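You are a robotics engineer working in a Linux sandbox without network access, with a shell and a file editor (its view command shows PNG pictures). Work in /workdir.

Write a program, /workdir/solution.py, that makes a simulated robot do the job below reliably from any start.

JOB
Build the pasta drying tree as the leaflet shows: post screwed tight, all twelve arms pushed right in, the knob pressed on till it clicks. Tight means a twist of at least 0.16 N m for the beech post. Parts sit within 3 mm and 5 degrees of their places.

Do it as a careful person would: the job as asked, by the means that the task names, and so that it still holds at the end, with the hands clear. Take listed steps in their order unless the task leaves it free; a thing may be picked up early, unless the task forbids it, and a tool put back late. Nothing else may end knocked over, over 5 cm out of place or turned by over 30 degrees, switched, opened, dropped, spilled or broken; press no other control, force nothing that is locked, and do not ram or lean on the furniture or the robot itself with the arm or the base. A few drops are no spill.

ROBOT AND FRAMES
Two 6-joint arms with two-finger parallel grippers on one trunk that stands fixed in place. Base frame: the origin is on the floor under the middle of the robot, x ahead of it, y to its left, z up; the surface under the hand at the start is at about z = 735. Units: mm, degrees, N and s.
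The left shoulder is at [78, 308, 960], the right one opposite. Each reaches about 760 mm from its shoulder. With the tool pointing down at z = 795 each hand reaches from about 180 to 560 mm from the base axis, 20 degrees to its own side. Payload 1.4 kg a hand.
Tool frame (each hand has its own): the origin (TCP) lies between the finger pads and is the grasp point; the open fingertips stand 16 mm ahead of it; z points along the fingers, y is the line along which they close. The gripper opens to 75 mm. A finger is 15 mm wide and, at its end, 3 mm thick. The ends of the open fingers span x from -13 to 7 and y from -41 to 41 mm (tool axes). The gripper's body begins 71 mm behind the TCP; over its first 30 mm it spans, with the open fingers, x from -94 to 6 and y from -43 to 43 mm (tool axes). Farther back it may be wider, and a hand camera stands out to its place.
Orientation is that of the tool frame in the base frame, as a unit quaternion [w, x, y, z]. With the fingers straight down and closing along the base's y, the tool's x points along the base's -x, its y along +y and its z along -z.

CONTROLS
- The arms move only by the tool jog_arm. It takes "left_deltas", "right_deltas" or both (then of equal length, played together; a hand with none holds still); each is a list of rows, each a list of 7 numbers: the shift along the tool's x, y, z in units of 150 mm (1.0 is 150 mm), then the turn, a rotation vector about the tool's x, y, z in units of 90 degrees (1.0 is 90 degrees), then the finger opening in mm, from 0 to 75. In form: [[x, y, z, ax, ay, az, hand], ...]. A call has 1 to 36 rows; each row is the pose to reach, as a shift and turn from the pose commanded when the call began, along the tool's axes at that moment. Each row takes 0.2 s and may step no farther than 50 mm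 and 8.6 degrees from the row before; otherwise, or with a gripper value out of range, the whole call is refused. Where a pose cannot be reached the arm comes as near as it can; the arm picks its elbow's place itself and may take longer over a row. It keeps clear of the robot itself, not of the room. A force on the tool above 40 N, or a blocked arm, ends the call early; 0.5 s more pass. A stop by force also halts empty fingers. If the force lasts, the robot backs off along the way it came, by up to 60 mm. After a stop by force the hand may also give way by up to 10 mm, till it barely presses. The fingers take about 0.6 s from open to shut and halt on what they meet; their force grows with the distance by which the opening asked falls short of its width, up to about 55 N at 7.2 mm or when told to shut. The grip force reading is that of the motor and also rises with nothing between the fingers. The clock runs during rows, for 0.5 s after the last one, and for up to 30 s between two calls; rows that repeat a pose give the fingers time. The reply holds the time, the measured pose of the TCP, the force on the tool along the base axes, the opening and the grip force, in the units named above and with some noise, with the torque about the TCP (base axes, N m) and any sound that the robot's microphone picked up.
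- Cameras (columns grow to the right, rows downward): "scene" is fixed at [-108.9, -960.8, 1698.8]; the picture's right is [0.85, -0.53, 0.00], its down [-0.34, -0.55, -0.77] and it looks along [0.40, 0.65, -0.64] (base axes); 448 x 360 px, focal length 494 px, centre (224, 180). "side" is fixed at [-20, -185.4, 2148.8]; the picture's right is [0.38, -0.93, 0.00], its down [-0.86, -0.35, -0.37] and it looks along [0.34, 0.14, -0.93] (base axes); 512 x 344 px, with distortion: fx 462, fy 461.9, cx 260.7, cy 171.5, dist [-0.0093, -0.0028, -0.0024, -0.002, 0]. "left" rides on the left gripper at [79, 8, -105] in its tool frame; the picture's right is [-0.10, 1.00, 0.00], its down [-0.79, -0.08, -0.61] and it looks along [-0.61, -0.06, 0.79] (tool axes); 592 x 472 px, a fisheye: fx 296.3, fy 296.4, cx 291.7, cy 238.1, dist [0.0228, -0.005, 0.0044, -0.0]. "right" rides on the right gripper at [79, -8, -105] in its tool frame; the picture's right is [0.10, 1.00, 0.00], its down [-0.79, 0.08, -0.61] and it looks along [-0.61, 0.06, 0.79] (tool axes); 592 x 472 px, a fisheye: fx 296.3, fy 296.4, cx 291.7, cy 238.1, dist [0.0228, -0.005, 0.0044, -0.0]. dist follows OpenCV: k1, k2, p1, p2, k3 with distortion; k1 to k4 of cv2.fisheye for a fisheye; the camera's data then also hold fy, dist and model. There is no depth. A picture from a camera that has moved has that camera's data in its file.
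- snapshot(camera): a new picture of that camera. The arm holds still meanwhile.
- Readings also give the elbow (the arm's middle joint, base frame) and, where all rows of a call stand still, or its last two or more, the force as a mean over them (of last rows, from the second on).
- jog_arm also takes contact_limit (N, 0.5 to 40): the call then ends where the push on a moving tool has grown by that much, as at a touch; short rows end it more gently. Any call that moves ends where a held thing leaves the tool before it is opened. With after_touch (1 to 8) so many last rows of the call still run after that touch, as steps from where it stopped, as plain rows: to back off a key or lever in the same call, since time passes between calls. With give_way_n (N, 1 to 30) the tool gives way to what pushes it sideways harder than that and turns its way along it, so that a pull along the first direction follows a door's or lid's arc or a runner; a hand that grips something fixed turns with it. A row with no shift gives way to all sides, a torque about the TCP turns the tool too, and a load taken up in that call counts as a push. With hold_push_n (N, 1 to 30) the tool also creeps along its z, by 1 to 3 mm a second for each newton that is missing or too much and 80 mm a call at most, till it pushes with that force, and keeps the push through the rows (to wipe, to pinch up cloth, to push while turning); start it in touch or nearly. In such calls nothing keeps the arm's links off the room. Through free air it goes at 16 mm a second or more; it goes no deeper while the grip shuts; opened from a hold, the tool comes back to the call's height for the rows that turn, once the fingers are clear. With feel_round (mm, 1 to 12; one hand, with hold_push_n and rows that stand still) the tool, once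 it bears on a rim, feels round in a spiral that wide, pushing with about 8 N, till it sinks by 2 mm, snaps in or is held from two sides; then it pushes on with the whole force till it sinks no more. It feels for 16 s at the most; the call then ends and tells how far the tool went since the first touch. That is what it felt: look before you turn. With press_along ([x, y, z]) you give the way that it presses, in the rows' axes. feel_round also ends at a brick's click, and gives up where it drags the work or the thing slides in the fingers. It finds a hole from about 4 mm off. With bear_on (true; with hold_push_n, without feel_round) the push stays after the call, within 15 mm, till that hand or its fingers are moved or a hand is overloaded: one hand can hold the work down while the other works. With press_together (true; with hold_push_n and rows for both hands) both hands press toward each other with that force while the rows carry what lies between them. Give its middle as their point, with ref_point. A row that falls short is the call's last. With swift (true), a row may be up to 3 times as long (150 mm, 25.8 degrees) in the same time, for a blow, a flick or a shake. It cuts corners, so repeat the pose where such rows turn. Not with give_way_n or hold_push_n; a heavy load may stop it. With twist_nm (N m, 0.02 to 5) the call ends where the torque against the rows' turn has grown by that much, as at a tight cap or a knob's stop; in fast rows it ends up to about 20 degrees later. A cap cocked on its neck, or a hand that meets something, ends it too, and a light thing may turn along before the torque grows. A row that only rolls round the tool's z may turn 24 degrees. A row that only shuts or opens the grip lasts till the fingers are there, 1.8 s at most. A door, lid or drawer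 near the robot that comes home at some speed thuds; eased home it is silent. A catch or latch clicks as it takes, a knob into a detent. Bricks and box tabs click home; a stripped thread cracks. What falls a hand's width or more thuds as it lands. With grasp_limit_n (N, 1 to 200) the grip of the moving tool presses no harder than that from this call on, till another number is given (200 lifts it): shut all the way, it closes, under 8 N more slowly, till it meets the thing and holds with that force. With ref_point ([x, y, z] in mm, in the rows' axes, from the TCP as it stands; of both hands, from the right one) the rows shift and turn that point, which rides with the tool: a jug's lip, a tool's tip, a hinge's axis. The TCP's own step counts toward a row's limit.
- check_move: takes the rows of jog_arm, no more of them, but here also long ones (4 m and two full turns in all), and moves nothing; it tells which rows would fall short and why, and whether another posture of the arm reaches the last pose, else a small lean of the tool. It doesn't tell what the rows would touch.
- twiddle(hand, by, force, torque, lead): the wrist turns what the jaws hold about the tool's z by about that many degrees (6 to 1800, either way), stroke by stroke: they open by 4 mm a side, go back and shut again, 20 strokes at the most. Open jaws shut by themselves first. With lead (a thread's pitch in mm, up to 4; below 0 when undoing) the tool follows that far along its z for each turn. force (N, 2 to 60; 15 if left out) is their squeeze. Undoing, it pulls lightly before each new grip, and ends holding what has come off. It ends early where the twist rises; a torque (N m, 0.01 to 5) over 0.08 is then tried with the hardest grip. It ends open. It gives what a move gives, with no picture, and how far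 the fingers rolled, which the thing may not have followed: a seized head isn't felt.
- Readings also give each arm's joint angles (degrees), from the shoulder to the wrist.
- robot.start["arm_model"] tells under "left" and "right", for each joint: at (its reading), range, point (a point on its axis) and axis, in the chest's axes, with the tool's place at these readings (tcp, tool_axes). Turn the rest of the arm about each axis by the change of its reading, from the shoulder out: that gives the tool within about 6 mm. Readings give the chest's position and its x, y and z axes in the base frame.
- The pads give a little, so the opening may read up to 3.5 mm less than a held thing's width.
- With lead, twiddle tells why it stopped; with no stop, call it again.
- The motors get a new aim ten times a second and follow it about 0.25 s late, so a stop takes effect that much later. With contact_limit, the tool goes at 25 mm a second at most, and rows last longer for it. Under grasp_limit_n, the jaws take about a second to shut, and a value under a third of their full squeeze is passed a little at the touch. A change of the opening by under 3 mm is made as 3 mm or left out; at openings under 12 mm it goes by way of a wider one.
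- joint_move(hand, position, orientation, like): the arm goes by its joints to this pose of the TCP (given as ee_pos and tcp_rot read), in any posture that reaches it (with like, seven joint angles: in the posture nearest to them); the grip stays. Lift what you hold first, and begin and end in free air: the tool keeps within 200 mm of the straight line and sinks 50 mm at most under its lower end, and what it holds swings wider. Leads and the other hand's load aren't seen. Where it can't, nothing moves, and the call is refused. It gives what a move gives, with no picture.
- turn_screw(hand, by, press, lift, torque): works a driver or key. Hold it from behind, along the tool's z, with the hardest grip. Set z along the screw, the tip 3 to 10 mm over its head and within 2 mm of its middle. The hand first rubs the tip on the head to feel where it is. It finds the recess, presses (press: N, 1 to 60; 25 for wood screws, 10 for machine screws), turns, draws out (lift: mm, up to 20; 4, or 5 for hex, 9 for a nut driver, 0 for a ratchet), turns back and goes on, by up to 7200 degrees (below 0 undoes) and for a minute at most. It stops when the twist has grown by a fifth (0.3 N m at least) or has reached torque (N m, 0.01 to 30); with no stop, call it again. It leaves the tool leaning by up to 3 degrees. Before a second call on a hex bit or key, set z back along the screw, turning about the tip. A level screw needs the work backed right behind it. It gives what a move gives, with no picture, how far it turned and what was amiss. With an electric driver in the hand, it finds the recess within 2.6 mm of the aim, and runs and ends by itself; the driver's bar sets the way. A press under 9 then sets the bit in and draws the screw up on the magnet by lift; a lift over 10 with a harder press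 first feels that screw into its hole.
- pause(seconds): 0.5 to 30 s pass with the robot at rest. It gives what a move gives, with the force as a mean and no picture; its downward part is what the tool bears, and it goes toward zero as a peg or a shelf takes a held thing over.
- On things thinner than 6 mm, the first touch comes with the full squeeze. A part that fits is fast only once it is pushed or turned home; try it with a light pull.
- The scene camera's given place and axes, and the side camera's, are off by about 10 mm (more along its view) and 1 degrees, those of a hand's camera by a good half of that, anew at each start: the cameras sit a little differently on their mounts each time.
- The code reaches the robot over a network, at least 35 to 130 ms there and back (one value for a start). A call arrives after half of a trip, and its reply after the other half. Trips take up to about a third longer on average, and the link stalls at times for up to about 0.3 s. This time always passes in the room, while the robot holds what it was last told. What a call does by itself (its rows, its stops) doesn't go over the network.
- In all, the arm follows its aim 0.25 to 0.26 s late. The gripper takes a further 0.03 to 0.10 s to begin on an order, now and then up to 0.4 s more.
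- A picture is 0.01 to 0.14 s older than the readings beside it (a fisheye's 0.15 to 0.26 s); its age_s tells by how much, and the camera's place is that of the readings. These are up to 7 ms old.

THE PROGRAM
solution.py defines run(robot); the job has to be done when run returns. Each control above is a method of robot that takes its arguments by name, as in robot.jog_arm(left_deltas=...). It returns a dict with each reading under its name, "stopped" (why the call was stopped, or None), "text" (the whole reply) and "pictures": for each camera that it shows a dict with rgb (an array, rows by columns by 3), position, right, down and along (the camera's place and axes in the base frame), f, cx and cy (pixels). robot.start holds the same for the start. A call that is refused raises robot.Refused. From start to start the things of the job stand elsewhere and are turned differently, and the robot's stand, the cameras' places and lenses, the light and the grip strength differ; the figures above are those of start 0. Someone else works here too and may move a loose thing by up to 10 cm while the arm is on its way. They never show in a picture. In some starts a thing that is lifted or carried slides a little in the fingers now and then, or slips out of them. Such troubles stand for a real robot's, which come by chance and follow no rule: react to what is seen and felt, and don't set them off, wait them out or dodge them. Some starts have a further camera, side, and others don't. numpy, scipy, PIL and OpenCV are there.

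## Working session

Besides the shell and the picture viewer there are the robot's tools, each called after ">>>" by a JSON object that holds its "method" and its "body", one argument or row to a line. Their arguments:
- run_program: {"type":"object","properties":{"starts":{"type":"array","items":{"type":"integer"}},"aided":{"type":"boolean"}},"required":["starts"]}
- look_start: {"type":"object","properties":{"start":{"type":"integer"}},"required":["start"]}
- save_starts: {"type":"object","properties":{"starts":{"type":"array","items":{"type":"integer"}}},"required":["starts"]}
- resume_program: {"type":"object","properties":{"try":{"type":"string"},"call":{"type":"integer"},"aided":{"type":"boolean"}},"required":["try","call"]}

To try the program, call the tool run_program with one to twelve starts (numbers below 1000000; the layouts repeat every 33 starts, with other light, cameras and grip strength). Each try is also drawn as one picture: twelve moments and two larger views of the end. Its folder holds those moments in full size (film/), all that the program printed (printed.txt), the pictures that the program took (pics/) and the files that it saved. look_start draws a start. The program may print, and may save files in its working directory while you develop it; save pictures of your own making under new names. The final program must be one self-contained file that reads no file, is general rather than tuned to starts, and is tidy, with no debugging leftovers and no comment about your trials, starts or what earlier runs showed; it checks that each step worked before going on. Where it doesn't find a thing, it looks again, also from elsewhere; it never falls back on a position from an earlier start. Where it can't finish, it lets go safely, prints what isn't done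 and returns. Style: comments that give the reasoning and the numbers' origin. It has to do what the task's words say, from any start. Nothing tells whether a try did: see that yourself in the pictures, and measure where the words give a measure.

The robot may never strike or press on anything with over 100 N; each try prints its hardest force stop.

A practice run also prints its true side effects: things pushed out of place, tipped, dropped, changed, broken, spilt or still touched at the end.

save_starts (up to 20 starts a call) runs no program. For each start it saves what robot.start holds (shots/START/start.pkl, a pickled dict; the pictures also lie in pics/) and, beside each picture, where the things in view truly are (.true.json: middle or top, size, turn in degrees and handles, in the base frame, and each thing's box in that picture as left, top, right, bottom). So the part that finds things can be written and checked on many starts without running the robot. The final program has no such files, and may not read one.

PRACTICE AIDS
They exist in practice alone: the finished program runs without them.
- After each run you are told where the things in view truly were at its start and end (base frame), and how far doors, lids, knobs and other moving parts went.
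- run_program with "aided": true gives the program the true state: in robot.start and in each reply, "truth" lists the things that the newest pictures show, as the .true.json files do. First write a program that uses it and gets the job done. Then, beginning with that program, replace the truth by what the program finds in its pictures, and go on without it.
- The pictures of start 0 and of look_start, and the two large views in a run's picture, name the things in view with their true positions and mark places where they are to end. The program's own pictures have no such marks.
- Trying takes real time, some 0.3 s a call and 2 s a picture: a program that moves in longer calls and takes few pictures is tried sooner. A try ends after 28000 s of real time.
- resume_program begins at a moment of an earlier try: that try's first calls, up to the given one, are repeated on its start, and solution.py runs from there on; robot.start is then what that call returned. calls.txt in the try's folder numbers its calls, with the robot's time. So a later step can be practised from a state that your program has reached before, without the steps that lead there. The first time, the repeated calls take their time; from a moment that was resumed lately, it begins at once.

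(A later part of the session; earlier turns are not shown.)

```bash
cd /workdir && R=$(ls runs | tail -1); cat runs/$R/printed.txt; grep -E "pressed|left in|level done|review \[\('(knob|dowel)|arms out" runs/$R/dbg.txt | sed -E 's/array//g; s/ +/ /g; s/(\.[0-9]{2})[0-9]+/\1/g' | sed -E "s/(\('dowel', \(\[[^]]*\]\)\), ){3,}/… /" | cut -c1-170 | head -70; python3 build.py exp=ex_inj.py ck=runs/022_start99/ck_99_fit_level0.bin
```

```text
Trouble: injected before the press.
Trouble: injected after the press.
Trouble: injected after the press.
Trouble: injected before the press.
Trouble: injected after the press.
Trouble: injected before the press.
[170] review [('knob', ([0.96, 0.91, 0.95, 0.96, 0.93, 0.86, 0.94])), … ('dowel', ([0.97, 1. , 0.97, 0.94]))]
[176] pressed [20.56 21.76]
[179] pressed [20.6 20.99]
[182] left in [0.96, 0.88] [ -0.06 -0.03 -17.31]
[183] left in [0.91, 0.86] [ -0.14 0.47 -18.36]
[183] level done [355.13 -62.55 758.6 ] 17.68
[206] pressed [19.53 21. ]
[209] pressed [20.28 20.8 ]
[225] review [('knob', ([0.92, 0.95, 0.94, 0.96, 0.93, 0.87, 0.91])), … ('dowel', ([0.81, 0.89, 0.93]))]
[231] pressed [20.19 19.9 ]
[234] pressed [19.87 20.34]
[237] left in [0.96, 0.89] [ 0.08 0.05 -16.45]
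[238] left in [0.94, 0.92] [ -0.12 0.46 -17.8 ]
[238] level done [362.26 -63.84 758.84] 17.65
[265] pressed [18.77 21.06]
[282] review [('knob', ([0.96, 0.95, 0.95, 0.96, 0.93, 0.88, 0.94])), … ('dowel', ([1. , 1. , 0.99, 0.93]))]
[289] pressed [20.38 21.51]
[292] pressed [20.92 21.18]
[295] left in [0.92, 0.87] [ 0.1 0.16 -17.16]
[296] left in [0.90, 0.83] [ 0.02 0.47 -16.91]
[296] level done [365.87 -62.84 758.79] 17.72
[358] review [('knob', ([0.91, 0.95, 0.9 , 0.93, 0.94, 0.94])), … ('dowel', ([1. , 0.9]))]
[365] pressed [20.58 21.35]
[368] pressed [21.12 21.49]
[371] left in [0.89, 0.95] [ 0.15 0.11 -16.11]
[372] left in [0.88, 0.86] [ -0. 0.86 -17.38]
[372] level done [365.21 -61.19 758.62] 18.42
[395] pressed [19.07 21.4 ]
[398] pressed [21.1 20.79]
[414] review [('knob', ([0.91, 0.86, 0.95, 0.68, 0.94])), … ('dowel', ([0.91, 0.82, 0.89]))]
[420] pressed [21.26 19.58]
[423] pressed [20.89 19.94]
[426] left in [0.93, 0.94] [ 0.09 -0.01 -17.25]
[427] left in [0.93, 0.82] [ 0.04 0.8 -18.2 ]
[427] level done [367.06 -60.84 758.75] 15.95
[468] review [('knob', ([0.95, 0.94, 0.88, 0.8 , 0.9 ])), ('dowel', ([0.29, 0.94, 0.95, 1. ])), ('dowel', ([0.81, 1. , 0.97, 0.9 , 0.89]))]
[474] pressed [19.83 21.52]
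[477] left in [0.90, 0.93] [ -0. -0.26 -17.49]
[478] left in [0.92, 0.85] [ 0.04 0.8 -17. ]
[478] level done [365.98 -62.12 758.86] 44.61
[490] review [('knob', ([0.95, 0.94, 0.89, 0.68, 0.94]))]
[490] arms out [ 0.1 -0.9 -0.2 -0.5 -0.1 0.1 0.7 0.5 0.2 -0.1 0.5 -0.2]
runs/022_start99/ck_99_fit_level0.bin 99
```

>>> {"method": "resume_program", "body": {
  "try": "022_start99",
  "call": 99,
  "aided": true
}}

```text
start 99: the program ran to its end; ended at 740 s after 360 calls; force stops 0; side effects: none; picture: runs/032_start99/film.png
truly, at the start (base frame, mm): marble foot middle [317.0, -64.0, 752.0], turned 160.0 degrees; dowel arm middle [607.0, 360.0, 757.0], turned -27.0 degrees; dowel arm middle [590.0, 326.0, 757.0], turned -27.0 degrees; dowel arm middle [573.0, 292.0, 757.0], turned -27.0 degrees; dowel arm middle [556.0, 258.0, 757.0], turned -27.0 degrees; dowel arm middle [539.0, 224.0, 757.0], turned -27.0 degrees; dowel arm middle [522.0, 190.0, 757.0], turned -27.0 degrees; dowel arm middle [458.0, -308.0, 757.0], turned -3.0 degrees; dowel arm middle [456.0, -346.0, 757.0], turned -3.0 degrees; dowel arm middle [455.0, -384.0, 757.0], turned -3.0 degrees; dowel arm middle [453.0, -422.0, 757.0], turned -3.0 degrees; dowel arm middle [451.0, -460.0, 757.0], turned -3.0 degrees; dowel arm middle [449.0, -498.0, 757.0], turned -3.0 degrees; beech post middle [346.0, 97.0, 766.0], turned -48.0 degrees; red top knob middle [336.0, -198.0, 751.0], turned -110.0 degrees; arm holder middle [454.0, -403.0, 746.0], turned -93.0 degrees
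truly, at the end (base frame, mm): marble foot middle [387.0, -5.0, 752.0], turned -77.0 degrees; dowel arm middle [408.0, 72.0, 953.0], turned -105.0 degrees; dowel arm middle [444.0, 149.0, 745.0], turned -130.0 degrees; dowel arm middle [443.0, 52.0, 928.0], turned -135.0 degrees; dowel arm middle [465.0, 15.0, 904.0], turned -166.0 degrees; dowel arm middle [464.0, -26.0, 880.0], turned 164.0 degrees; dowel arm middle [445.0, -59.0, 856.0], turned 137.0 degrees; dowel arm middle [332.0, 52.0, 856.0], turned -46.0 degrees; dowel arm middle [310.0, 16.0, 880.0], turned -15.0 degrees; dowel arm middle [311.0, -25.0, 904.0], turned 15.0 degrees; dowel arm middle [330.0, -60.0, 928.0], turned 43.0 degrees; dowel arm middle [365.0, -81.0, 952.0], turned 74.0 degrees; dowel arm middle [449.0, -491.0, 757.0], turned -3.0 degrees; beech post middle [387.0, -5.0, 884.0], turned -44.0 degrees; red top knob middle [316.0, 239.0, 757.0], turned 91.0 degrees; arm holder middle [454.0, -396.0, 746.0], turned -93.0 degrees
Trouble: injected before the press.
Trouble: injected after the press.
Trouble: injected after the press.
Trouble: injected before the press.
Trouble: an arm does not go right in.
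Trouble: the dowel slipped out of the left hand.
Trouble: injected after the press.
Trouble: no way to move the dowel.
Trouble: no way to move the dowel.
Trouble: no way to move the dowel.
```

```bash
cd /workdir; R=$(ls runs | tail -1); cat runs/$R/printed.txt; grep -E "pressed|left in|level done|arms out" runs/$R/dbg.txt | sed -E 's/array//g; s/ +/ /g; s/(\.[0-9]{2})[0-9]+/\1/g' | cut -c1-170 | head -70; cp final_v11.py solution.py
```

```text
Trouble: injected before the press.
Trouble: injected after the press.
Trouble: injected after the press.
Trouble: injected before the press.
Trouble: an arm does not go right in.
Trouble: the dowel slipped out of the left hand.
Trouble: injected after the press.
Trouble: no way to move the dowel.
Trouble: no way to move the dowel.
Trouble: no way to move the dowel.
[147] pressed [19.6 21.63]
[150] pressed [21.29 20.79]
[153] left in [0.93, 0.89] [ 0.02 0.03 -17.66]
[154] left in [0.93, 0.81] [ -0.11 0.34 -17.12]
[154] level done [388.31 2.36 758.72] 17.61
[177] pressed [19.27 20.63]
[180] pressed [20.54 20.6 ]
[203] pressed [21.11 19.78]
[206] pressed [20.51 21.16]
[209] left in [0.90, 0.94] [ 0.15 0.12 -16.38]
[210] left in [0.92, 0.93] [ -0.02 0.35 -17.37]
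[210] level done [389.22 -0.26 758.6 ] 17.63
[231] pressed [19.22 20.29]
[253] pressed [19.86 21.05]
[256] pressed [20.11 20.4 ]
[259] left in [0.94, 0.90] [ 0.13 0.21 -16.44]
[260] left in [0.93, 0.86] [ 0.04 0.46 -15.73]
[260] level done [390.03 -0.62 758.83] 18.55
[303] pressed [19.87 20.96]
[306] pressed [23.72 24.29]
[329] pressed [20.42 19.18]
[332] pressed [19.66 19.67]
[335] left in [0.92, 0.95] [ 0.23 -0.27 -16.05]
[336] left in [0.95, 0.90] [ -0.05 0.39 -17.53]
[336] level done [384.49 -3.57 758.81] 16.68
[382] pressed [20.11 20.34]
[385] pressed [20.27 20.1 ]
[408] pressed [21.1 19.3]
[411] pressed [20.3 20.39]
[414] left in [0.93, 0.95] [ -0.03 -0.18 -16.81]
[415] left in [0.94, 0.87] [ 0.14 0.59 -16.46]
[415] level done [386.27 -3.82 758.77] 15.69
```

```bash
cd /workdir; md5sum solution.py; for r in 031_start115 032_start99; do tail -1 runs/$r/calls.jsonl | grep -o '"real": [0-9.]*'; done; ls runs/032_start99/*level5*; python3 build.py out=/tmp/dev.py; cat > t_stray.py <<'E'
import sys,glob,types,time
M=types.ModuleType('solution'); sys.modules['solution']=M
exec(open('/tmp/dev.py').read(),M.__dict__); globals().update({k:v for k,v in M.__dict__.items() if not k.startswith('__')})
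DBG['robot']=object()
job=restore(open(sorted(glob.glob('runs/032_start99/ck_*level5.bin'))[-1],'rb').read())
print('tree',place(job.tree.pose),[ (a.name,[t.name for t in job.held(a)]) for a in job.arms])
for d in job.dowels: print('dowel',d.pose is not None and (middle(d.pose),d.pose[:3,2]),d.fast,d.holder)
for a,r in job.racks.items(): print('rack',place(r.pose),r.pose[:3,0])
print('knob',place(job.knob.pose))
arm=job.arms[0]; d=job.supply(arm)[0]; d.pose=along(d.pose[:3,2],place(d.pose),-Z)
turn,height,lean,back,flip=combinations([-40,-20,0,20,40],np.arange(10,145,10),(-45,-30,-15,0,15,30,45),[11],(0,180))
G=rod_grasps([-40,-20,0,20,40],np.arange(10,145,10),(-45,-30,-15,0,15,30,45),[11],(0,180))
for arm in job.arms:
    tools=d.pose@G
    q=np.array([arm.rough_reading_for(backed(tools,b)) for b in (0,HOVER)]); ok=leeway(q).min(0)>4
    room=np.full(len(G),-99.); room[ok]=np.min([job.clearance(arm,at[ok],[d],job.opening(d),False,(),True) for at in q],0)
    print(arm.name,ok.sum(),(room>-1).sum())
    for i in np.argsort(-room)[:12]: print('  ',turn[i],height[i],lean[i],flip[i],round(room[i],1))
    old=(turn==0)&(abs(lean)<=15)&(height>=30)&(height<=120); print('  old best',room[old].max())
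    for nm,w in (('no tree',[d,job.tree]),('no racks',[d,*job.racks.values()]),('no knob',[d,job.knob])):
        k=ok&old; print('  ',nm,k.any() and np.min([job.clearance(arm,at[k],w,job.opening(d),False,(),True) for at in q],0).max())
E
timeout 200 python3 t_stray.py
```

```text
897e96029f1144fdb1cd700e248fd114  solution.py
"real": 2677.0
"real": 2527.0
runs/032_start99/ck_415_fit_level5.bin
runs/032_start99/ck_430_fit_level5.bin
runs/032_start99/ck_444_fit_level5.bin
tree [387.09  -4.21 758.39] [('left', []), ('right', [])]
dowel (array([442.23, 150.61, 746.46]), array([0.65, 0.76, 0.05])) False None
dowel (array([ 448.3 , -490.89,  758.14]), array([ 1.  , -0.06, -0.  ])) False None
rack [563.72 277.33 757.01] [ 0.9  -0.44 -0.  ]
rack [ 453.98 -403.2   756.84] [ 1.   -0.04  0.  ]
knob [314.   240.75 733.8 ]
left 520 20
   0 80 30 0 3.4
   -20 100 0 0 2.0
   -20 110 -15 0 1.9
   -20 90 0 0 1.5
   -20 100 15 0 1.5
   -20 100 -15 0 1.4
   -20 80 0 0 1.0
   -20 90 15 0 1.0
   -20 70 0 0 0.6
   -20 80 15 0 0.5
   -20 120 -15 0 0.2
   -20 60 0 0 0.1
  old best -4.073662711265747
   no tree 8.005690602749837
   no racks -4.073662711265747
   no knob -4.073662711265747
right 137 0
   -20 50 -30 0 -1.5
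   -20 40 -15 0 -1.6
   -40 130 -45 0 -2.1
   -40 120 -45 0 -2.6
   -20 60 -30 0 -3.6
   -20 130 -45 0 -3.8
   -20 120 -45 0 -4.8
   -20 140 -45 0 -5.3
   -40 140 -45 0 -6.0
   -40 40 -30 0 -6.4
   -20 40 -30 0 -6.6
   -40 20 -15 0 -7.1
  old best -39.996306683892094
   no tree 3.9012476445122957
   no racks -39.996306683892094
   no knob -39.996306683892094
```

View /workdir/runs/032_start99/film.png

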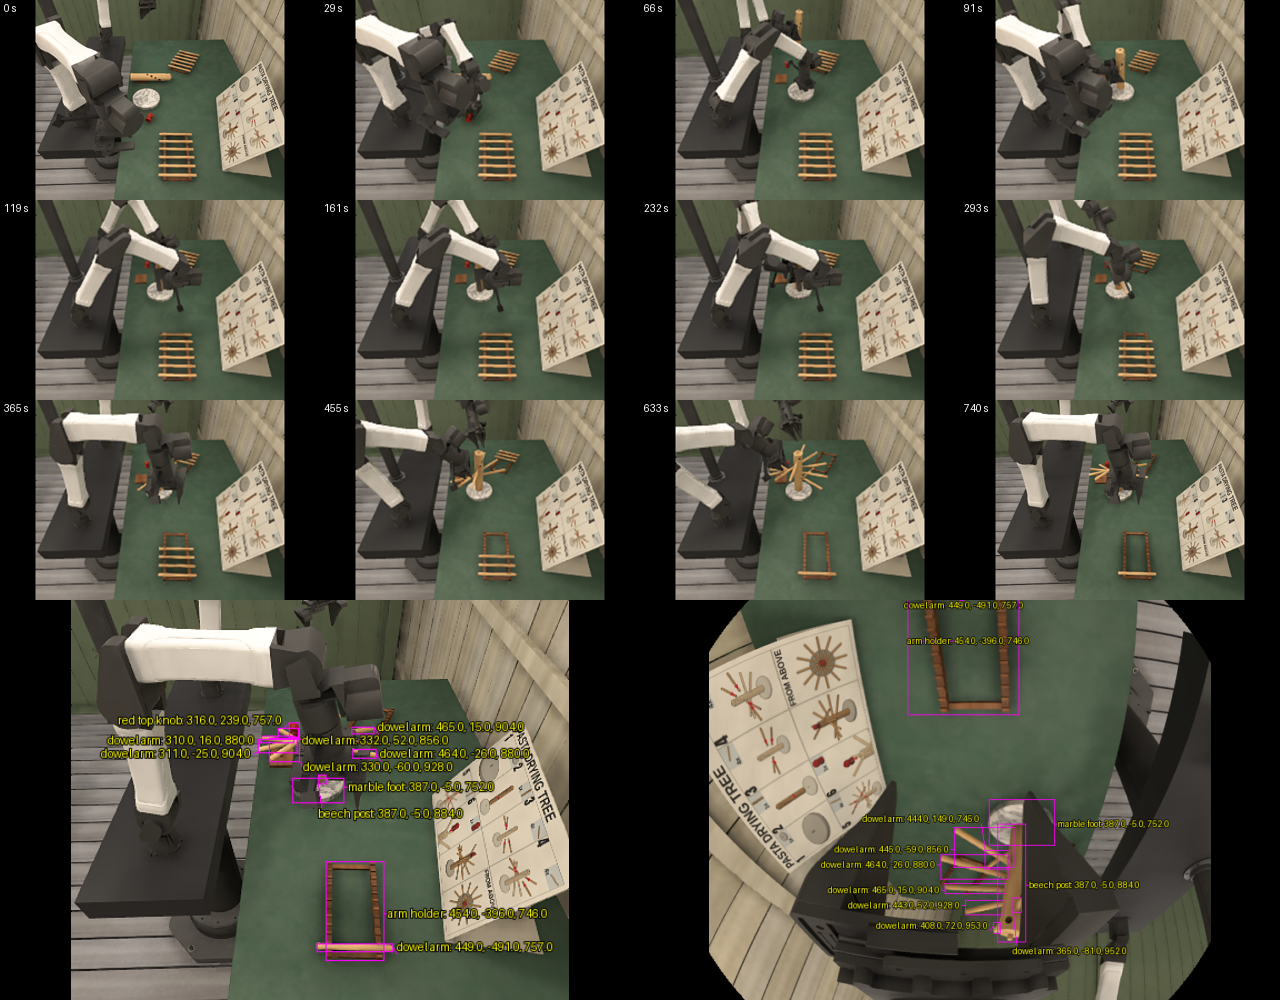

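```bash
cd /workdir && cat > ed.py <<'E'
from sub import sub
sub(6, '''        self.lay_down(dowel, rod_grasps([0], np.arange(30, 125, 15), (-15, 0, 15), [11], (0, 180)),
                      DOWEL_GRASPS[1:2], [arm])
''', '''        for turns, lean in (([0], 15), ([-20, 0, 20], 45)):     # under the tree's arms a hand has to come aslant
            grasps = rod_grasps(turns, np.arange(30, 125, 15), np.arange(-lean, lean + 1, 15), [11], (0, 180))
            if any(self.picking(free, dowel, dowel.pose @ grasps).max() > -np.inf
                   for free in self.arms if not self.held(free)):
                break
        self.lay_down(dowel, grasps, DOWEL_GRASPS[1:2], [arm])
''')
sub(6, "# on the hole's chamfer it makes up to 3 mm", "# caught on the hole's chamfer, a tip gains 3 mm at most")
E
python3 ed.py && rm ed.py && python3 build.py out=/tmp/dev.py && sed -n 1,5p t_stray.py > t_stray2.py && cat >> t_stray2.py <<'E'
def move(self, thing, arm, grasp, target):
    print('MOVE', arm.name, place(thing.pose@grasp), (thing.pose@grasp)[:3,2], 'to', middle(target))
    for T in (backed(thing.pose@grasp,HOVER), shifted(target@grasp,35*Z)):
        q=arm.reading_for(T); print(' route',len(self.route(arm,q,20))); arm.told=q
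    thing.pose=target; print(' then', bool(self.choose_dowel(arm,[thing])))
Job.move=move
t=time.time(); job.relay(job.arms[0], job.supply(job.arms[0])); print(round(time.time()-t,1),'s')
E
timeout 200 python3 t_stray2.py; timeout 420 ./hs.sh | cut -c1-200 | tail -15; rm -rf src_v12; cp -r src src_v12; python3 build.py final && cp solution.py final_v12.py; md5sum solution.py; grep -c "dbg\|#D\|checkpoint" solution.py; awk 'length>120' solution.py | wc -l; diff final_v11.py solution.py | grep -c '^[<>]'
```

```text
8 body(-5, 'take/travel') 476 pics 102 cpu 4.4
21 route(0, '') 441 pics 93 cpu 7.2
27 route(0, '') body(-3, 'take/travel') 494 pics 108 cpu 9.8
times [412, 438, 462, 572, 458, 464, 447, 544, 476, 425, 480, 514, 429, 452, 570, 436, 451, 415, 441, 488, 456, 441, 457, 435, 461, 437, 567, 494, 500, 485, 455, 420, 479]
70821d9a76d06cd26653aec1d90b0a7e  solution.py
0
0
73
Traceback (most recent call last):
  File "/workdir/t_stray2.py", line 12, in <module>
    t=time.time(); job.relay(job.arms[0], job.supply(job.arms[0])); print(round(time.time()-t,1),'s')
                   ~~~~~~~~~^^^^^^^^^^^^^^^^^^^^^^^^^^^^^^^^^^^^^^
  File "<string>", line 2088, in relay
  File "<string>", line 1490, in lay_down
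solution.Mishap: no way to move the dowel
```

>>> {"method": "run_program", "body": {
  "starts": [120,121,122,123,124,126,127,128,129,131]
}}

```text
start 120: the program ran to its end; ended at 570 s after 345 calls; force stops 0; side effects: none; picture: runs/033_start120/film.png
truly, at the start (base frame, mm): marble foot middle [513.0, 29.0, 752.0], turned -143.0 degrees; dowel arm middle [446.0, 396.0, 757.0], turned 37.0 degrees; dowel arm middle [469.0, 366.0, 757.0], turned 37.0 degrees; dowel arm middle [491.0, 336.0, 757.0], turned 37.0 degrees; dowel arm middle [514.0, 305.0, 757.0], turned 37.0 degrees; dowel arm middle [537.0, 275.0, 757.0], turned 37.0 degrees; dowel arm middle [560.0, 245.0, 757.0], turned 37.0 degrees; dowel arm middle [407.0, -129.0, 757.0], turned 21.0 degrees; dowel arm middle [421.0, -164.0, 757.0], turned 21.0 degrees; dowel arm middle [435.0, -200.0, 757.0], turned 21.0 degrees; dowel arm middle [449.0, -235.0, 757.0], turned 21.0 degrees; dowel arm middle [462.0, -271.0, 757.0], turned 21.0 degrees; dowel arm middle [476.0, -306.0, 757.0], turned 21.0 degrees; beech post middle [306.0, 121.0, 767.0], turned -25.0 degrees; red top knob middle [300.0, -205.0, 751.0], turned 41.0 degrees; arm holder middle [442.0, -218.0, 746.0], turned -69.0 degrees
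truly, at the end (base frame, mm): marble foot middle [360.0, 62.0, 752.0], turned -47.0 degrees; dowel arm middle [337.0, 138.0, 977.0], turned -74.0 degrees; dowel arm middle [435.0, 86.0, 904.0], turned -162.0 degrees; dowel arm middle [437.0, 46.0, 880.0], turned 169.0 degrees; dowel arm middle [380.0, 138.0, 953.0], turned -105.0 degrees; dowel arm middle [413.0, 120.0, 928.0], turned -133.0 degrees; dowel arm middle [419.0, 9.0, 856.0], turned 139.0 degrees; dowel arm middle [301.0, 115.0, 857.0], turned -42.0 degrees; dowel arm middle [282.0, 81.0, 880.0], turned -14.0 degrees; dowel arm middle [283.0, 39.0, 904.0], turned 17.0 degrees; dowel arm middle [305.0, 4.0, 928.0], turned 47.0 degrees; dowel arm middle [342.0, -15.0, 953.0], turned 77.0 degrees; dowel arm middle [382.0, -14.0, 977.0], turned 106.0 degrees; beech post middle [360.0, 62.0, 884.0], turned -44.0 degrees; red top knob middle [360.0, 62.0, 1022.0], turned -19.0 degrees; post holder middle [274.0, 176.0, 746.0], turned -91.0 degrees
The tree is built.

start 121: the program ran to its end; ended at 584 s after 350 calls; force stops 0; side effects: none; picture: runs/033_start121/film.png
truly, at the start (base frame, mm): marble foot middle [476.0, -67.0, 752.0], turned 82.0 degrees; dowel arm middle [485.0, 307.0, 757.0], turned 16.0 degrees; dowel arm middle [495.0, 270.0, 757.0], turned 16.0 degrees; dowel arm middle [506.0, 234.0, 757.0], turned 16.0 degrees; dowel arm middle [516.0, 197.0, 757.0], turned 16.0 degrees; dowel arm middle [526.0, 161.0, 757.0], turned 16.0 degrees; dowel arm middle [536.0, 124.0, 757.0], turned 16.0 degrees; dowel arm middle [435.0, -285.0, 757.0], turned 9.0 degrees; dowel arm middle [441.0, -323.0, 757.0], turned 9.0 degrees; dowel arm middle [447.0,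 -360.0, 757.0], turned 9.0 degrees; dowel arm middle [453.0, -398.0, 757.0], turned 9.0 degrees; dowel arm middle [459.0, -435.0, 757.0], turned 9.0 degrees; dowel arm middle [465.0, -473.0, 757.0], turned 9.0 degrees; beech post middle [280.0, -74.0, 768.0], turned -163.0 degrees; red top knob middle [439.0, -210.0, 751.0], turned -110.0 degrees; post holder middle [326.0, -39.0, 746.0], turned -114.0 degrees
truly, at the end (base frame, mm): marble foot middle [446.0, -71.0, 752.0], turned 160.0 degrees; dowel arm middle [423.0, 5.0, 977.0], turned -73.0 degrees; dowel arm middle [466.0, 6.0, 953.0], turned -105.0 degrees; dowel arm middle [501.0, -14.0, 928.0], turned -134.0 degrees; dowel arm middle [523.0, -50.0, 904.0], turned -165.0 degrees; dowel arm middle [524.0, -88.0, 880.0], turned 168.0 degrees; dowel arm middle [506.0, -124.0, 856.0], turned 139.0 degrees; dowel arm middle [389.0, -16.0, 856.0], turned -44.0 degrees; dowel arm middle [369.0, -53.0, 880.0], turned -13.0 degrees; dowel arm middle [370.0, -94.0, 904.0], turned 17.0 degrees; dowel arm middle [393.0, -130.0, 928.0], turned 47.0 degrees; dowel arm middle [430.0, -149.0, 953.0], turned 78.0 degrees; dowel arm middle [470.0, -146.0, 977.0], turned 108.0 degrees; beech post middle [446.0, -71.0, 884.0], turned -43.0 degrees; red top knob middle [446.0, -71.0, 1022.0], turned 114.0 degrees; arm holder middle [450.0, -377.0, 746.0], turned -81.0 degrees
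The tree is built.

start 122: the program ran to its end; ended at 631 s after 390 calls; force stops 0; side effects: none; picture: runs/033_start122/film.png
truly, at the start (base frame, mm): marble foot middle [475.0, -70.0, 752.0], turned 134.0 degrees; dowel arm middle [437.0, 276.0, 757.0], turned -2.0 degrees; dowel arm middle [436.0, 238.0, 757.0], turned -2.0 degrees; dowel arm middle [435.0, 201.0, 757.0], turned -2.0 degrees; dowel arm middle [434.0, 163.0, 757.0], turned -2.0 degrees; dowel arm middle [433.0, 125.0, 757.0], turned -2.0 degrees; dowel arm middle [432.0, 87.0, 757.0], turned -2.0 degrees; dowel arm middle [394.0, -233.0, 757.0], turned 0.0 degrees; dowel arm middle [394.0, -271.0, 757.0], turned 0.0 degrees; dowel arm middle [394.0, -309.0, 757.0], turned 0.0 degrees; dowel arm middle [394.0, -347.0, 757.0], turned 0.0 degrees; dowel arm middle [395.0, -385.0, 757.0], turned 0.0 degrees; dowel arm middle [395.0, -423.0, 757.0], turned 0.0 degrees; beech post middle [345.0, 41.0, 757.0], turned 19.0 degrees; red top knob middle [316.0, -140.0, 751.0], turned 31.0 degrees; arm holder middle [394.0, -328.0, 746.0], turned -90.0 degrees
truly, at the end (base frame, mm): marble foot middle [398.0, -63.0, 752.0], turned 150.0 degrees; dowel arm middle [375.0, 13.0, 977.0], turned -73.0 degrees; dowel arm middle [452.0, -5.0, 928.0], turned -133.0 degrees; dowel arm middle [475.0, -42.0, 904.0], turned -165.0 degrees; dowel arm middle [475.0, -82.0, 880.0], turned 166.0 degrees; dowel arm middle [418.0, 14.0, 953.0], turned -105.0 degrees; dowel arm middle [457.0, -116.0, 856.0], turned 138.0 degrees; dowel arm middle [340.0, -7.0, 856.0], turned -44.0 degrees; dowel arm middle [320.0, -44.0, 880.0], turned -14.0 degrees; dowel arm middle [322.0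, -86.0, 904.0], turned 17.0 degrees; dowel arm middle [344.0, -121.0, 928.0], turned 47.0 degrees; dowel arm middle [379.0, -140.0, 953.0], turned 76.0 degrees; dowel arm middle [421.0, -139.0, 977.0], turned 106.0 degrees; beech post middle [398.0, -63.0, 884.0], turned 137.0 degrees; red top knob middle [398.0, -63.0, 1022.0], turned -40.0 degrees; arm holder middle [395.0, -329.0, 746.0], turned -90.0 degrees
Trouble: the post's holes were not found.
The tree is built.

start 123: the program ran to its end; ended at 572 s after 350 calls; force stops 0; side effects: none; picture: runs/033_start123/film.png
truly, at the start (base frame, mm): marble foot middle [530.0, 16.0, 752.0], turned -176.0 degrees; dowel arm middle [528.0, 449.0, 757.0], turned 27.0 degrees; dowel arm middle [545.0, 415.0, 757.0], turned 27.0 degrees; dowel arm middle [562.0, 381.0, 757.0], turned 27.0 degrees; dowel arm middle [579.0, 347.0, 757.0], turned 27.0 degrees; dowel arm middle [596.0, 314.0, 757.0], turned 27.0 degrees; dowel arm middle [613.0, 280.0, 757.0], turned 27.0 degrees; dowel arm middle [469.0, -208.0, 757.0], turned 3.0 degrees; dowel arm middle [471.0, -246.0, 757.0], turned 3.0 degrees; dowel arm middle [472.0, -284.0, 757.0], turned 3.0 degrees; dowel arm middle [474.0, -322.0, 757.0], turned 3.0 degrees; dowel arm middle [476.0, -360.0, 757.0], turned 3.0 degrees; dowel arm middle [478.0, -398.0, 757.0], turned 3.0 degrees; beech post middle [339.0, 37.0, 757.0], turned 106.0 degrees; red top knob middle [334.0, -127.0, 751.0], turned 28.0 degrees; post holder middle [338.0, 198.0, 746.0], turned -93.0 degrees
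truly, at the end (base frame, mm): marble foot middle [393.0, 20.0, 752.0], turned -170.0 degrees; dowel arm middle [370.0, 95.0, 977.0], turned -73.0 degrees; dowel arm middle [409.0, 97.0, 952.0], turned -101.0 degrees; dowel arm middle [449.0, 76.0, 928.0], turned -135.0 degrees; dowel arm middle [470.0, 40.0, 904.0], turned -165.0 degrees; dowel arm middle [471.0, 2.0, 880.0], turned 167.0 degrees; dowel arm middle [450.0, -37.0, 857.0], turned 135.0 degrees; dowel arm middle [336.0, 75.0, 856.0], turned -45.0 degrees; dowel arm middle [316.0, 38.0, 880.0], turned -14.0 degrees; dowel arm middle [317.0, -3.0, 904.0], turned 16.0 degrees; dowel arm middle [339.0, -38.0, 928.0], turned 47.0 degrees; dowel arm middle [375.0, -58.0, 953.0], turned 76.0 degrees; dowel arm middle [416.0, -56.0, 977.0], turned 107.0 degrees; beech post middle [393.0, 20.0, 884.0], turned -43.0 degrees; red top knob middle [393.0, 20.0, 1022.0], turned -67.0 degrees; post holder middle [338.0, 198.0, 746.0], turned -93.0 degrees
The tree is built.

start 124: the program ran to its end; ended at 545 s after 336 calls; force stops 0; side effects: none; picture: runs/033_start124/film.png
truly, at the start (base frame, mm): marble foot middle [501.0, -62.0, 752.0], turned 162.0 degrees; dowel arm middle [577.0, 304.0, 757.0], turned -10.0 degrees; dowel arm middle [571.0, 266.0, 757.0], turned -10.0 degrees; dowel arm middle [565.0, 229.0, 757.0], turned -10.0 degrees; dowel arm middle [558.0, 191.0, 757.0], turned -10.0 degrees; dowel arm middle [552.0, 154.0, 757.0], turned -10.0 degrees; dowel arm middle [546.0, 116.0, 757.0], turned -10.0 degrees; dowel arm middle [441.0, -257.0, 757.0], turned 39.0 degrees; dowel arm middle [465.0, -286.0, 757.0], turned 39.0 degrees; dowel arm middle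 [489.0, -316.0, 757.0], turned 39.0 degrees; dowel arm middle [513.0, -345.0, 757.0], turned 39.0 degrees; dowel arm middle [537.0, -375.0, 757.0], turned 39.0 degrees; dowel arm middle [561.0, -404.0, 757.0], turned 39.0 degrees; beech post middle [294.0, 78.0, 768.0], turned -25.0 degrees; red top knob middle [310.0, -104.0, 751.0], turned -156.0 degrees; arm holder middle [501.0, -331.0, 746.0], turned -51.0 degrees
truly, at the end (base frame, mm): marble foot middle [375.0, -43.0, 752.0], turned -55.0 degrees; dowel arm middle [351.0, 32.0, 977.0], turned -73.0 degrees; dowel arm middle [395.0, 33.0, 953.0], turned -105.0 degrees; dowel arm middle [431.0, 13.0, 928.0], turned -135.0 degrees; dowel arm middle [452.0, -23.0, 904.0], turned -165.0 degrees; dowel arm middle [453.0, -61.0, 880.0], turned 168.0 degrees; dowel arm middle [435.0, -96.0, 856.0], turned 139.0 degrees; dowel arm middle [318.0, 12.0, 856.0], turned -45.0 degrees; dowel arm middle [298.0, -25.0, 880.0], turned -13.0 degrees; dowel arm middle [299.0, -67.0, 904.0], turned 17.0 degrees; dowel arm middle [321.0, -102.0, 928.0], turned 47.0 degrees; dowel arm middle [356.0, -121.0, 953.0], turned 76.0 degrees; dowel arm middle [398.0, -119.0, 977.0], turned 107.0 degrees; beech post middle [375.0, -43.0, 884.0], turned -43.0 degrees; red top knob middle [375.0, -43.0, 1022.0], turned -18.0 degrees; arm holder middle [501.0, -331.0, 746.0], turned -51.0 degrees
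The tree is built.

start 126: the program ran to its end; ended at 661 s after 398 calls; force stops 0; side effects: none; picture: runs/033_start126/film.png
truly, at the start (base frame, mm): marble foot middle [557.0, 35.0, 752.0], turned 94.0 degrees; dowel arm middle [425.0, 377.0, 757.0], turned 17.0 degrees; dowel arm middle [436.0, 340.0, 757.0], turned 17.0 degrees; dowel arm middle [448.0, 304.0, 757.0], turned 17.0 degrees; dowel arm middle [459.0, 268.0, 757.0], turned 17.0 degrees; dowel arm middle [470.0, 231.0, 757.0], turned 17.0 degrees; dowel arm middle [485.0, 196.0, 757.0], turned 17.0 degrees; dowel arm middle [469.0, -159.0, 757.0], turned -13.0 degrees; dowel arm middle [460.0, -196.0, 757.0], turned -13.0 degrees; dowel arm middle [452.0, -233.0, 757.0], turned -13.0 degrees; dowel arm middle [443.0, -270.0, 757.0], turned -13.0 degrees; dowel arm middle [435.0, -308.0, 757.0], turned -13.0 degrees; dowel arm middle [426.0, -345.0, 757.0], turned -13.0 degrees; beech post middle [397.0, 156.0, 757.0], turned 39.0 degrees; red top knob middle [227.0, -100.0, 751.0], turned -61.0 degrees; post holder middle [346.0, 90.0, 746.0], turned -73.0 degrees
truly, at the end (base frame, mm): marble foot middle [437.0, -14.0, 752.0], turned 113.0 degrees; dowel arm middle [413.0, 62.0, 977.0], turned -73.0 degrees; dowel arm middle [456.0, 63.0, 953.0], turned -105.0 degrees; dowel arm middle [492.0, 43.0, 928.0], turned -135.0 degrees; dowel arm middle [513.0, 8.0, 904.0], turned -164.0 degrees; dowel arm middle [514.0, -31.0, 880.0], turned 167.0 degrees; dowel arm middle [497.0, -65.0, 856.0], turned 140.0 degrees; dowel arm middle [379.0, 42.0, 856.0], turned -44.0 degrees; dowel arm middle [458.0, -90.0, 977.0], turned -74.0 degrees; dowel arm middle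 [359.0, 5.0, 880.0], turned -13.0 degrees; dowel arm middle [360.0, -37.0, 904.0], turned 17.0 degrees; dowel arm middle [382.0, -72.0, 928.0], turned 47.0 degrees; dowel arm middle [419.0, -91.0, 953.0], turned 77.0 degrees; beech post middle [437.0, -14.0, 884.0], turned -43.0 degrees; red top knob middle [437.0, -14.0, 1022.0], turned -156.0 degrees; arm holder middle [454.0, 284.0, 746.0], turned -73.0 degrees
The tree is built.

start 127: the program ran to its end; ended at 768 s after 460 calls; force stops 0; side effects: none; picture: runs/033_start127/film.png
truly, at the start (base frame, mm): marble foot middle [496.0, -86.0, 752.0], turned 77.0 degrees; dowel arm middle [407.0, 319.0, 757.0], turned -26.0 degrees; dowel arm middle [390.0, 285.0, 757.0], turned -26.0 degrees; dowel arm middle [374.0, 251.0, 757.0], turned -26.0 degrees; dowel arm middle [357.0, 217.0, 757.0], turned -26.0 degrees; dowel arm middle [341.0, 182.0, 757.0], turned -26.0 degrees; dowel arm middle [324.0, 148.0, 757.0], turned -26.0 degrees; dowel arm middle [341.0, -285.0, 757.0], turned 16.0 degrees; dowel arm middle [351.0, -322.0, 757.0], turned 16.0 degrees; dowel arm middle [362.0, -359.0, 757.0], turned 16.0 degrees; dowel arm middle [372.0, -395.0, 757.0], turned 16.0 degrees; dowel arm middle [382.0, -432.0, 757.0], turned 16.0 degrees; dowel arm middle [392.0, -468.0, 757.0], turned 16.0 degrees; beech post middle [349.0, -67.0, 757.0], turned -57.0 degrees; red top knob middle [326.0, -194.0, 751.0], turned 3.0 degrees; post holder middle [277.0, 19.0, 746.0], turned -87.0 degrees
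truly, at the end (base frame, mm): marble foot middle [400.0, -68.0, 752.0], turned 34.0 degrees; dowel arm middle [455.0, -10.0, 928.0], turned -133.0 degrees; dowel arm middle [476.0, -45.0, 904.0], turned -164.0 degrees; dowel arm middle [478.0, -84.0, 880.0], turned 168.0 degrees; dowel arm middle [460.0, -120.0, 856.0], turned 139.0 degrees; dowel arm middle [377.0, 8.0, 977.0], turned 107.0 degrees; dowel arm middle [420.0, 9.0, 952.0], turned 75.0 degrees; dowel arm middle [383.0, -146.0, 952.0], turned -102.0 degrees; dowel arm middle [421.0, -144.0, 976.0], turned -75.0 degrees; dowel arm middle [342.0, -13.0, 856.0], turned -44.0 degrees; dowel arm middle [322.0, -51.0, 880.0], turned -12.0 degrees; dowel arm middle [324.0, -92.0, 904.0], turned 17.0 degrees; dowel arm middle [346.0, -126.0, 928.0], turned 47.0 degrees; beech post middle [400.0, -68.0, 884.0], turned -43.0 degrees; red top knob middle [400.0, -68.0, 1022.0], turned 123.0 degrees; arm holder middle [367.0, -378.0, 746.0], turned -74.0 degrees
Trouble: the post's holes were not found.
Trouble: the knob is not where it was.
The tree is built.

start 128: the program ran to its end; ended at 625 s after 379 calls; force stops 0; side effects: none; picture: runs/033_start128/film.png
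truly, at the start (base frame, mm): marble foot middle [558.0, -99.0, 752.0], turned -110.0 degrees; dowel arm middle [515.0, 358.0, 757.0], turned 7.0 degrees; dowel arm middle [520.0, 321.0, 757.0], turned 7.0 degrees; dowel arm middle [524.0, 283.0, 757.0], turned 7.0 degrees; dowel arm middle [529.0, 245.0, 757.0], turned 7.0 degrees; dowel arm middle [534.0, 208.0, 757.0], turned 7.0 degrees; dowel arm middle [539.0, 170.0, 757.0], turned 7.0 degrees; dowel arm middle [491.0, -308.0, 757.0], turned -30.0 degrees; dowel arm middle [472.0, -341.0, 757.0], turned -30.0 degrees; dowel arm middle [453.0, -374.0, 757.0], turned -30.0 degrees; dowel arm middle [433.0, -406.0, 757.0], turned -30.0 degrees; dowel arm middle [414.0, -439.0, 757.0], turned -30.0 degrees; dowel arm middle [395.0, -472.0, 757.0], turned -30.0 degrees; beech post middle [518.0, 119.0, 763.0], turned 79.0 degrees; red top knob middle [389.0, -184.0, 751.0], turned 109.0 degrees; arm holder middle [443.0, -390.0, 746.0], turned -120.0 degrees
truly, at the end (base frame, mm): marble foot middle [384.0, -46.0, 752.0], turned 64.0 degrees; dowel arm middle [460.0, 48.0, 741.0], turned 11.0 degrees; dowel arm middle [403.0, 31.0, 953.0], turned -104.0 degrees; dowel arm middle [440.0, 10.0, 928.0], turned -135.0 degrees; dowel arm middle [460.0, -26.0, 904.0], turned -166.0 degrees; dowel arm middle [461.0, -65.0, 880.0], turned 166.0 degrees; dowel arm middle [441.0, -102.0, 857.0], turned 135.0 degrees; dowel arm middle [324.0, 6.0, 856.0], turned -41.0 degrees; dowel arm middle [307.0, -27.0, 880.0], turned -15.0 degrees; dowel arm middle [307.0, -68.0, 904.0], turned 16.0 degrees; dowel arm middle [329.0, -104.0, 928.0], turned 46.0 degrees; dowel arm middle [365.0, -123.0, 953.0], turned 76.0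 degrees; dowel arm middle [582.0, -457.0, 741.0], turned 61.0 degrees; beech post middle [384.0, -46.0, 884.0], turned -43.0 degrees; red top knob middle [377.0, 241.0, 757.0], turned 2.0 degrees; arm holder middle [443.0, -390.0, 746.0], turned -120.0 degrees
Trouble: the knob is not where it was.
Trouble: the dowel slipped out of the left hand.
Trouble: no way to move the dowel.
Trouble: no way to move the dowel.
Trouble: no way to move the dowel.
Trouble: no way to move the dowel.
Trouble: no way to move the dowel.
Not done: 2 arms are not in; the arms were not looked over; the knob is not on.

start 129: the program ran to its end; ended at 603 s after 357 calls; force stops 1, the hardest at 40 N; side effects: none; picture: runs/033_start129/film.png
truly, at the start (base frame, mm): marble foot middle [324.0, 87.0, 752.0], turned -13.0 degrees; dowel arm middle [604.0, 504.0, 757.0], turned -17.0 degrees; dowel arm middle [593.0, 468.0, 757.0], turned -17.0 degrees; dowel arm middle [582.0, 432.0, 757.0], turned -17.0 degrees; dowel arm middle [570.0, 395.0, 757.0], turned -17.0 degrees; dowel arm middle [559.0, 359.0, 757.0], turned -17.0 degrees; dowel arm middle [547.0, 323.0, 757.0], turned -17.0 degrees; dowel arm middle [456.0, -133.0, 757.0], turned -9.0 degrees; dowel arm middle [450.0, -171.0, 757.0], turned -9.0 degrees; dowel arm middle [444.0, -208.0, 757.0], turned -9.0 degrees; dowel arm middle [437.0, -246.0, 757.0], turned -9.0 degrees; dowel arm middle [431.0, -283.0, 757.0], turned -9.0 degrees; dowel arm middle [425.0, -321.0, 757.0], turned -9.0 degrees; beech post middle [421.0, 303.0, 768.0], turned -64.0 degrees; red top knob middle [501.0, -39.0, 751.0], turned 69.0 degrees; post holder middle [377.0, 314.0, 746.0], turned -107.0 degrees
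truly, at the end (base frame, mm): marble foot middle [383.0, 99.0, 752.0], turned 102.0 degrees; dowel arm middle [359.0, 175.0, 977.0], turned -72.0 degrees; dowel arm middle [404.0, 176.0, 953.0], turned -105.0 degrees; dowel arm middle [440.0, 155.0, 928.0], turned -136.0 degrees; dowel arm middle [460.0, 120.0, 904.0], turned -165.0 degrees; dowel arm middle [461.0, 82.0, 880.0], turned 167.0 degrees; dowel arm middle [443.0, 47.0, 856.0], turned 139.0 degrees; dowel arm middle [327.0, 156.0, 856.0], turned -45.0 degrees; dowel arm middle [306.0, 119.0, 880.0], turned -14.0 degrees; dowel arm middle [307.0, 76.0, 904.0], turned 17.0 degrees; dowel arm middle [329.0, 41.0, 928.0], turned 47.0 degrees; dowel arm middle [367.0, 22.0, 952.0], turned 78.0 degrees; dowel arm middle [405.0, 23.0, 977.0], turned 106.0 degrees; beech post middle [383.0, 99.0, 884.0], turned -43.0 degrees; red top knob middle [383.0, 99.0, 1022.0], turned 41.0 degrees; post holder middle [376.0, 314.0, 746.0], turned -108.0 degrees
Trouble: the knob did not stay as it was put down.
The tree is built.

start 131: the program ran to its end; ended at 640 s after 392 calls; force stops 0; side effects: none; picture: runs/033_start131/film.png
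truly, at the start (base frame, mm): marble foot middle [563.0, 14.0, 752.0], turned 14.0 degrees; dowel arm middle [499.0, 453.0, 757.0], turned 5.0 degrees; dowel arm middle [502.0, 415.0, 757.0], turned 5.0 degrees; dowel arm middle [506.0, 377.0, 757.0], turned 5.0 degrees; dowel arm middle [510.0, 339.0, 757.0], turned 5.0 degrees; dowel arm middle [513.0, 301.0, 757.0], turned 5.0 degrees; dowel arm middle [517.0, 264.0, 757.0], turned 5.0 degrees; dowel arm middle [505.0, -194.0, 757.0], turned -26.0 degrees; dowel arm middle [489.0, -228.0, 757.0], turned -26.0 degrees; dowel arm middle [472.0, -262.0, 757.0], turned -26.0 degrees; dowel arm middle [455.0, -296.0, 757.0], turned -26.0 degrees; dowel arm middle [439.0, -331.0, 757.0], turned -26.0 degrees; dowel arm middle [422.0, -365.0, 757.0], turned -26.0 degrees; beech post middle [483.0, 215.0, 760.0], turned 70.0 degrees; red top knob middle [413.0, 41.0, 751.0], turned 163.0 degrees; arm holder middle [508.0, 359.0, 746.0], turned -85.0 degrees
truly, at the end (base frame, mm): marble foot middle [389.0, 60.0, 752.0], turned -21.0 degrees; dowel arm middle [366.0, 136.0, 977.0], turned -73.0 degrees; dowel arm middle [409.0, 137.0, 953.0], turned -105.0 degrees; dowel arm middle [445.0, 116.0, 928.0], turned -136.0 degrees; dowel arm middle [465.0, 81.0, 904.0], turned -165.0 degrees; dowel arm middle [466.0, 43.0, 880.0], turned 167.0 degrees; dowel arm middle [448.0, 8.0, 856.0], turned 139.0 degrees; dowel arm middle [332.0, 117.0, 856.0], turned -45.0 degrees; dowel arm middle [312.0, 80.0, 880.0], turned -14.0 degrees; dowel arm middle [312.0, 38.0, 904.0], turned 16.0 degrees; dowel arm middle [334.0, 2.0, 928.0], turned 47.0 degrees; dowel arm middle [371.0, -17.0, 953.0], turned 78.0 degrees; dowel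 arm middle [412.0, -15.0, 977.0], turned 107.0 degrees; beech post middle [389.0, 60.0, 884.0], turned 137.0 degrees; red top knob middle [389.0, 60.0, 1022.0], turned 34.0 degrees; arm holder middle [508.0, 359.0, 746.0], turned -85.0 degrees
The tree is built.
```

```bash
cd /workdir; md5sum solution.py; cat endstate.py
```

```text
70821d9a76d06cd26653aec1d90b0a7e  solution.py
"""endstate.py file: lines 'start postx posty knobx knoby knobz  x y z ...' as copied from run_program's reply"""
import sys,numpy as np
for l in open(sys.argv[1]):
    v=np.array(l.split(),float); D=v[6:].reshape(-1,3); r=np.hypot(*(D[:,:2]-v[1:3]).T); lv=np.round((D[:,2]-856)/24)
    print(int(v[0]),'arms',len(D),'two a level',all((lv==k).sum()==2 for k in range(6)),'r %.1f..%.1f'%(r.min(),r.max()),'dz',abs(D[:,2]-856-24*lv).max(),'knob off',np.hypot(*(v[3:5]-v[1:3])),v[5])
```

```bash
cd /workdir && cat > e033.txt <<'E'
120 360 62 360 62 1022 337 138 977 435 86 904 437 46 880 380 138 953 413 120 928 419 9 856 301 115 857 282 81 880 283 39 904 305 4 928 342 -15 953 382 -14 977
121 446 -71 446 -71 1022 423 5 977 466 6 953 501 -14 928 523 -50 904 524 -88 880 506 -124 856 389 -16 856 369 -53 880 370 -94 904 393 -130 928 430 -149 953 470 -146 977
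122 398 -63 398 -63 1022 375 13 977 452 -5 928 475 -42 904 475 -82 880 418 14 953 457 -116 856 340 -7 856 320 -44 880 322 -86 904 344 -121 928 379 -140 953 421 -139 977
123 393 20 393 20 1022 370 95 977 409 97 952 449 76 928 470 40 904 471 2 880 450 -37 857 336 75 856 316 38 880 317 -3 904 339 -38 928 375 -58 953 416 -56 977
124 375 -43 375 -43 1022 351 32 977 395 33 953 431 13 928 452 -23 904 453 -61 880 435 -96 856 318 12 856 298 -25 880 299 -67 904 321 -102 928 356 -121 953 398 -119 977
126 437 -14 437 -14 1022 413 62 977 456 63 953 492 43 928 513 8 904 514 -31 880 497 -65 856 379 42 856 458 -90 977 359 5 880 360 -37 904 382 -72 928 419 -91 953
127 400 -68 400 -68 1022 455 -10 928 476 -45 904 478 -84 880 460 -120 856 377 8 977 420 9 952 383 -146 952 421 -144 976 342 -13 856 322 -51 880 324 -92 904 346 -126 928
129 383 99 383 99 1022 359 175 977 404 176 953 440 155 928 460 120 904 461 82 880 443 47 856 327 156 856 306 119 880 307 76 904 329 41 928 367 22 952 405 23 977
131 389 60 389 60 1022 366 136 977 409 137 953 445 116 928 465 81 904 466 43 880 448 8 856 332 117 856 312 80 880 312 38 904 334 2 928 371 -17 953 412 -15 977
E
python3 endstate.py e033.txt; cmp solution.py runs/033_start129/solution.py && echo same; grep -vE "^[0-9]+ [0-9.]+ s (jog_arm|snapshot)$" runs/033_start129/calls.txt | head -5; grep -nE "open\(|pickle|import |truth|\bstart [0-9]|trial" solution.py; python3 - <<'E'
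from PIL import Image
S=[120,121,122,123,124,126,127,129,131]
im=Image.new('RGB',(1500,1200))
for i,s in enumerate(S):
    f=Image.open(f'runs/033_start{s}/film.png'); im.paste(f.crop((70,600,570,1000)),(500*(i%3),400*(i//3)))
im.save('/tmp/ends.png')
E
```

```text
120 arms 12 two a level True r 78.6..80.4 dz 1.0 knob off 0.0 1022.0
121 arms 12 two a level True r 78.7..80.1 dz 1.0 knob off 0.0 1022.0
122 arms 12 two a level True r 79.2..80.6 dz 1.0 knob off 0.0 1022.0
123 arms 12 two a level True r 78.4..80.6 dz 1.0 knob off 0.0 1022.0
124 arms 12 two a level True r 78.6..80.3 dz 1.0 knob off 0.0 1022.0
126 arms 12 two a level True r 78.7..80.6 dz 1.0 knob off 0.0 1022.0
127 arms 12 two a level True r 78.8..79.9 dz 1.0 knob off 0.0 1022.0
129 arms 12 two a level True r 78.6..79.9 dz 1.0 knob off 0.0 1022.0
131 arms 12 two a level True r 78.4..80.6 dz 1.0 knob off 0.0 1022.0
same
8:from collections import namedtuple
10:import cv2
11:import numpy as np
12:from scipy.spatial.distance import cdist
13:from scipy.spatial.transform import Rotation
```

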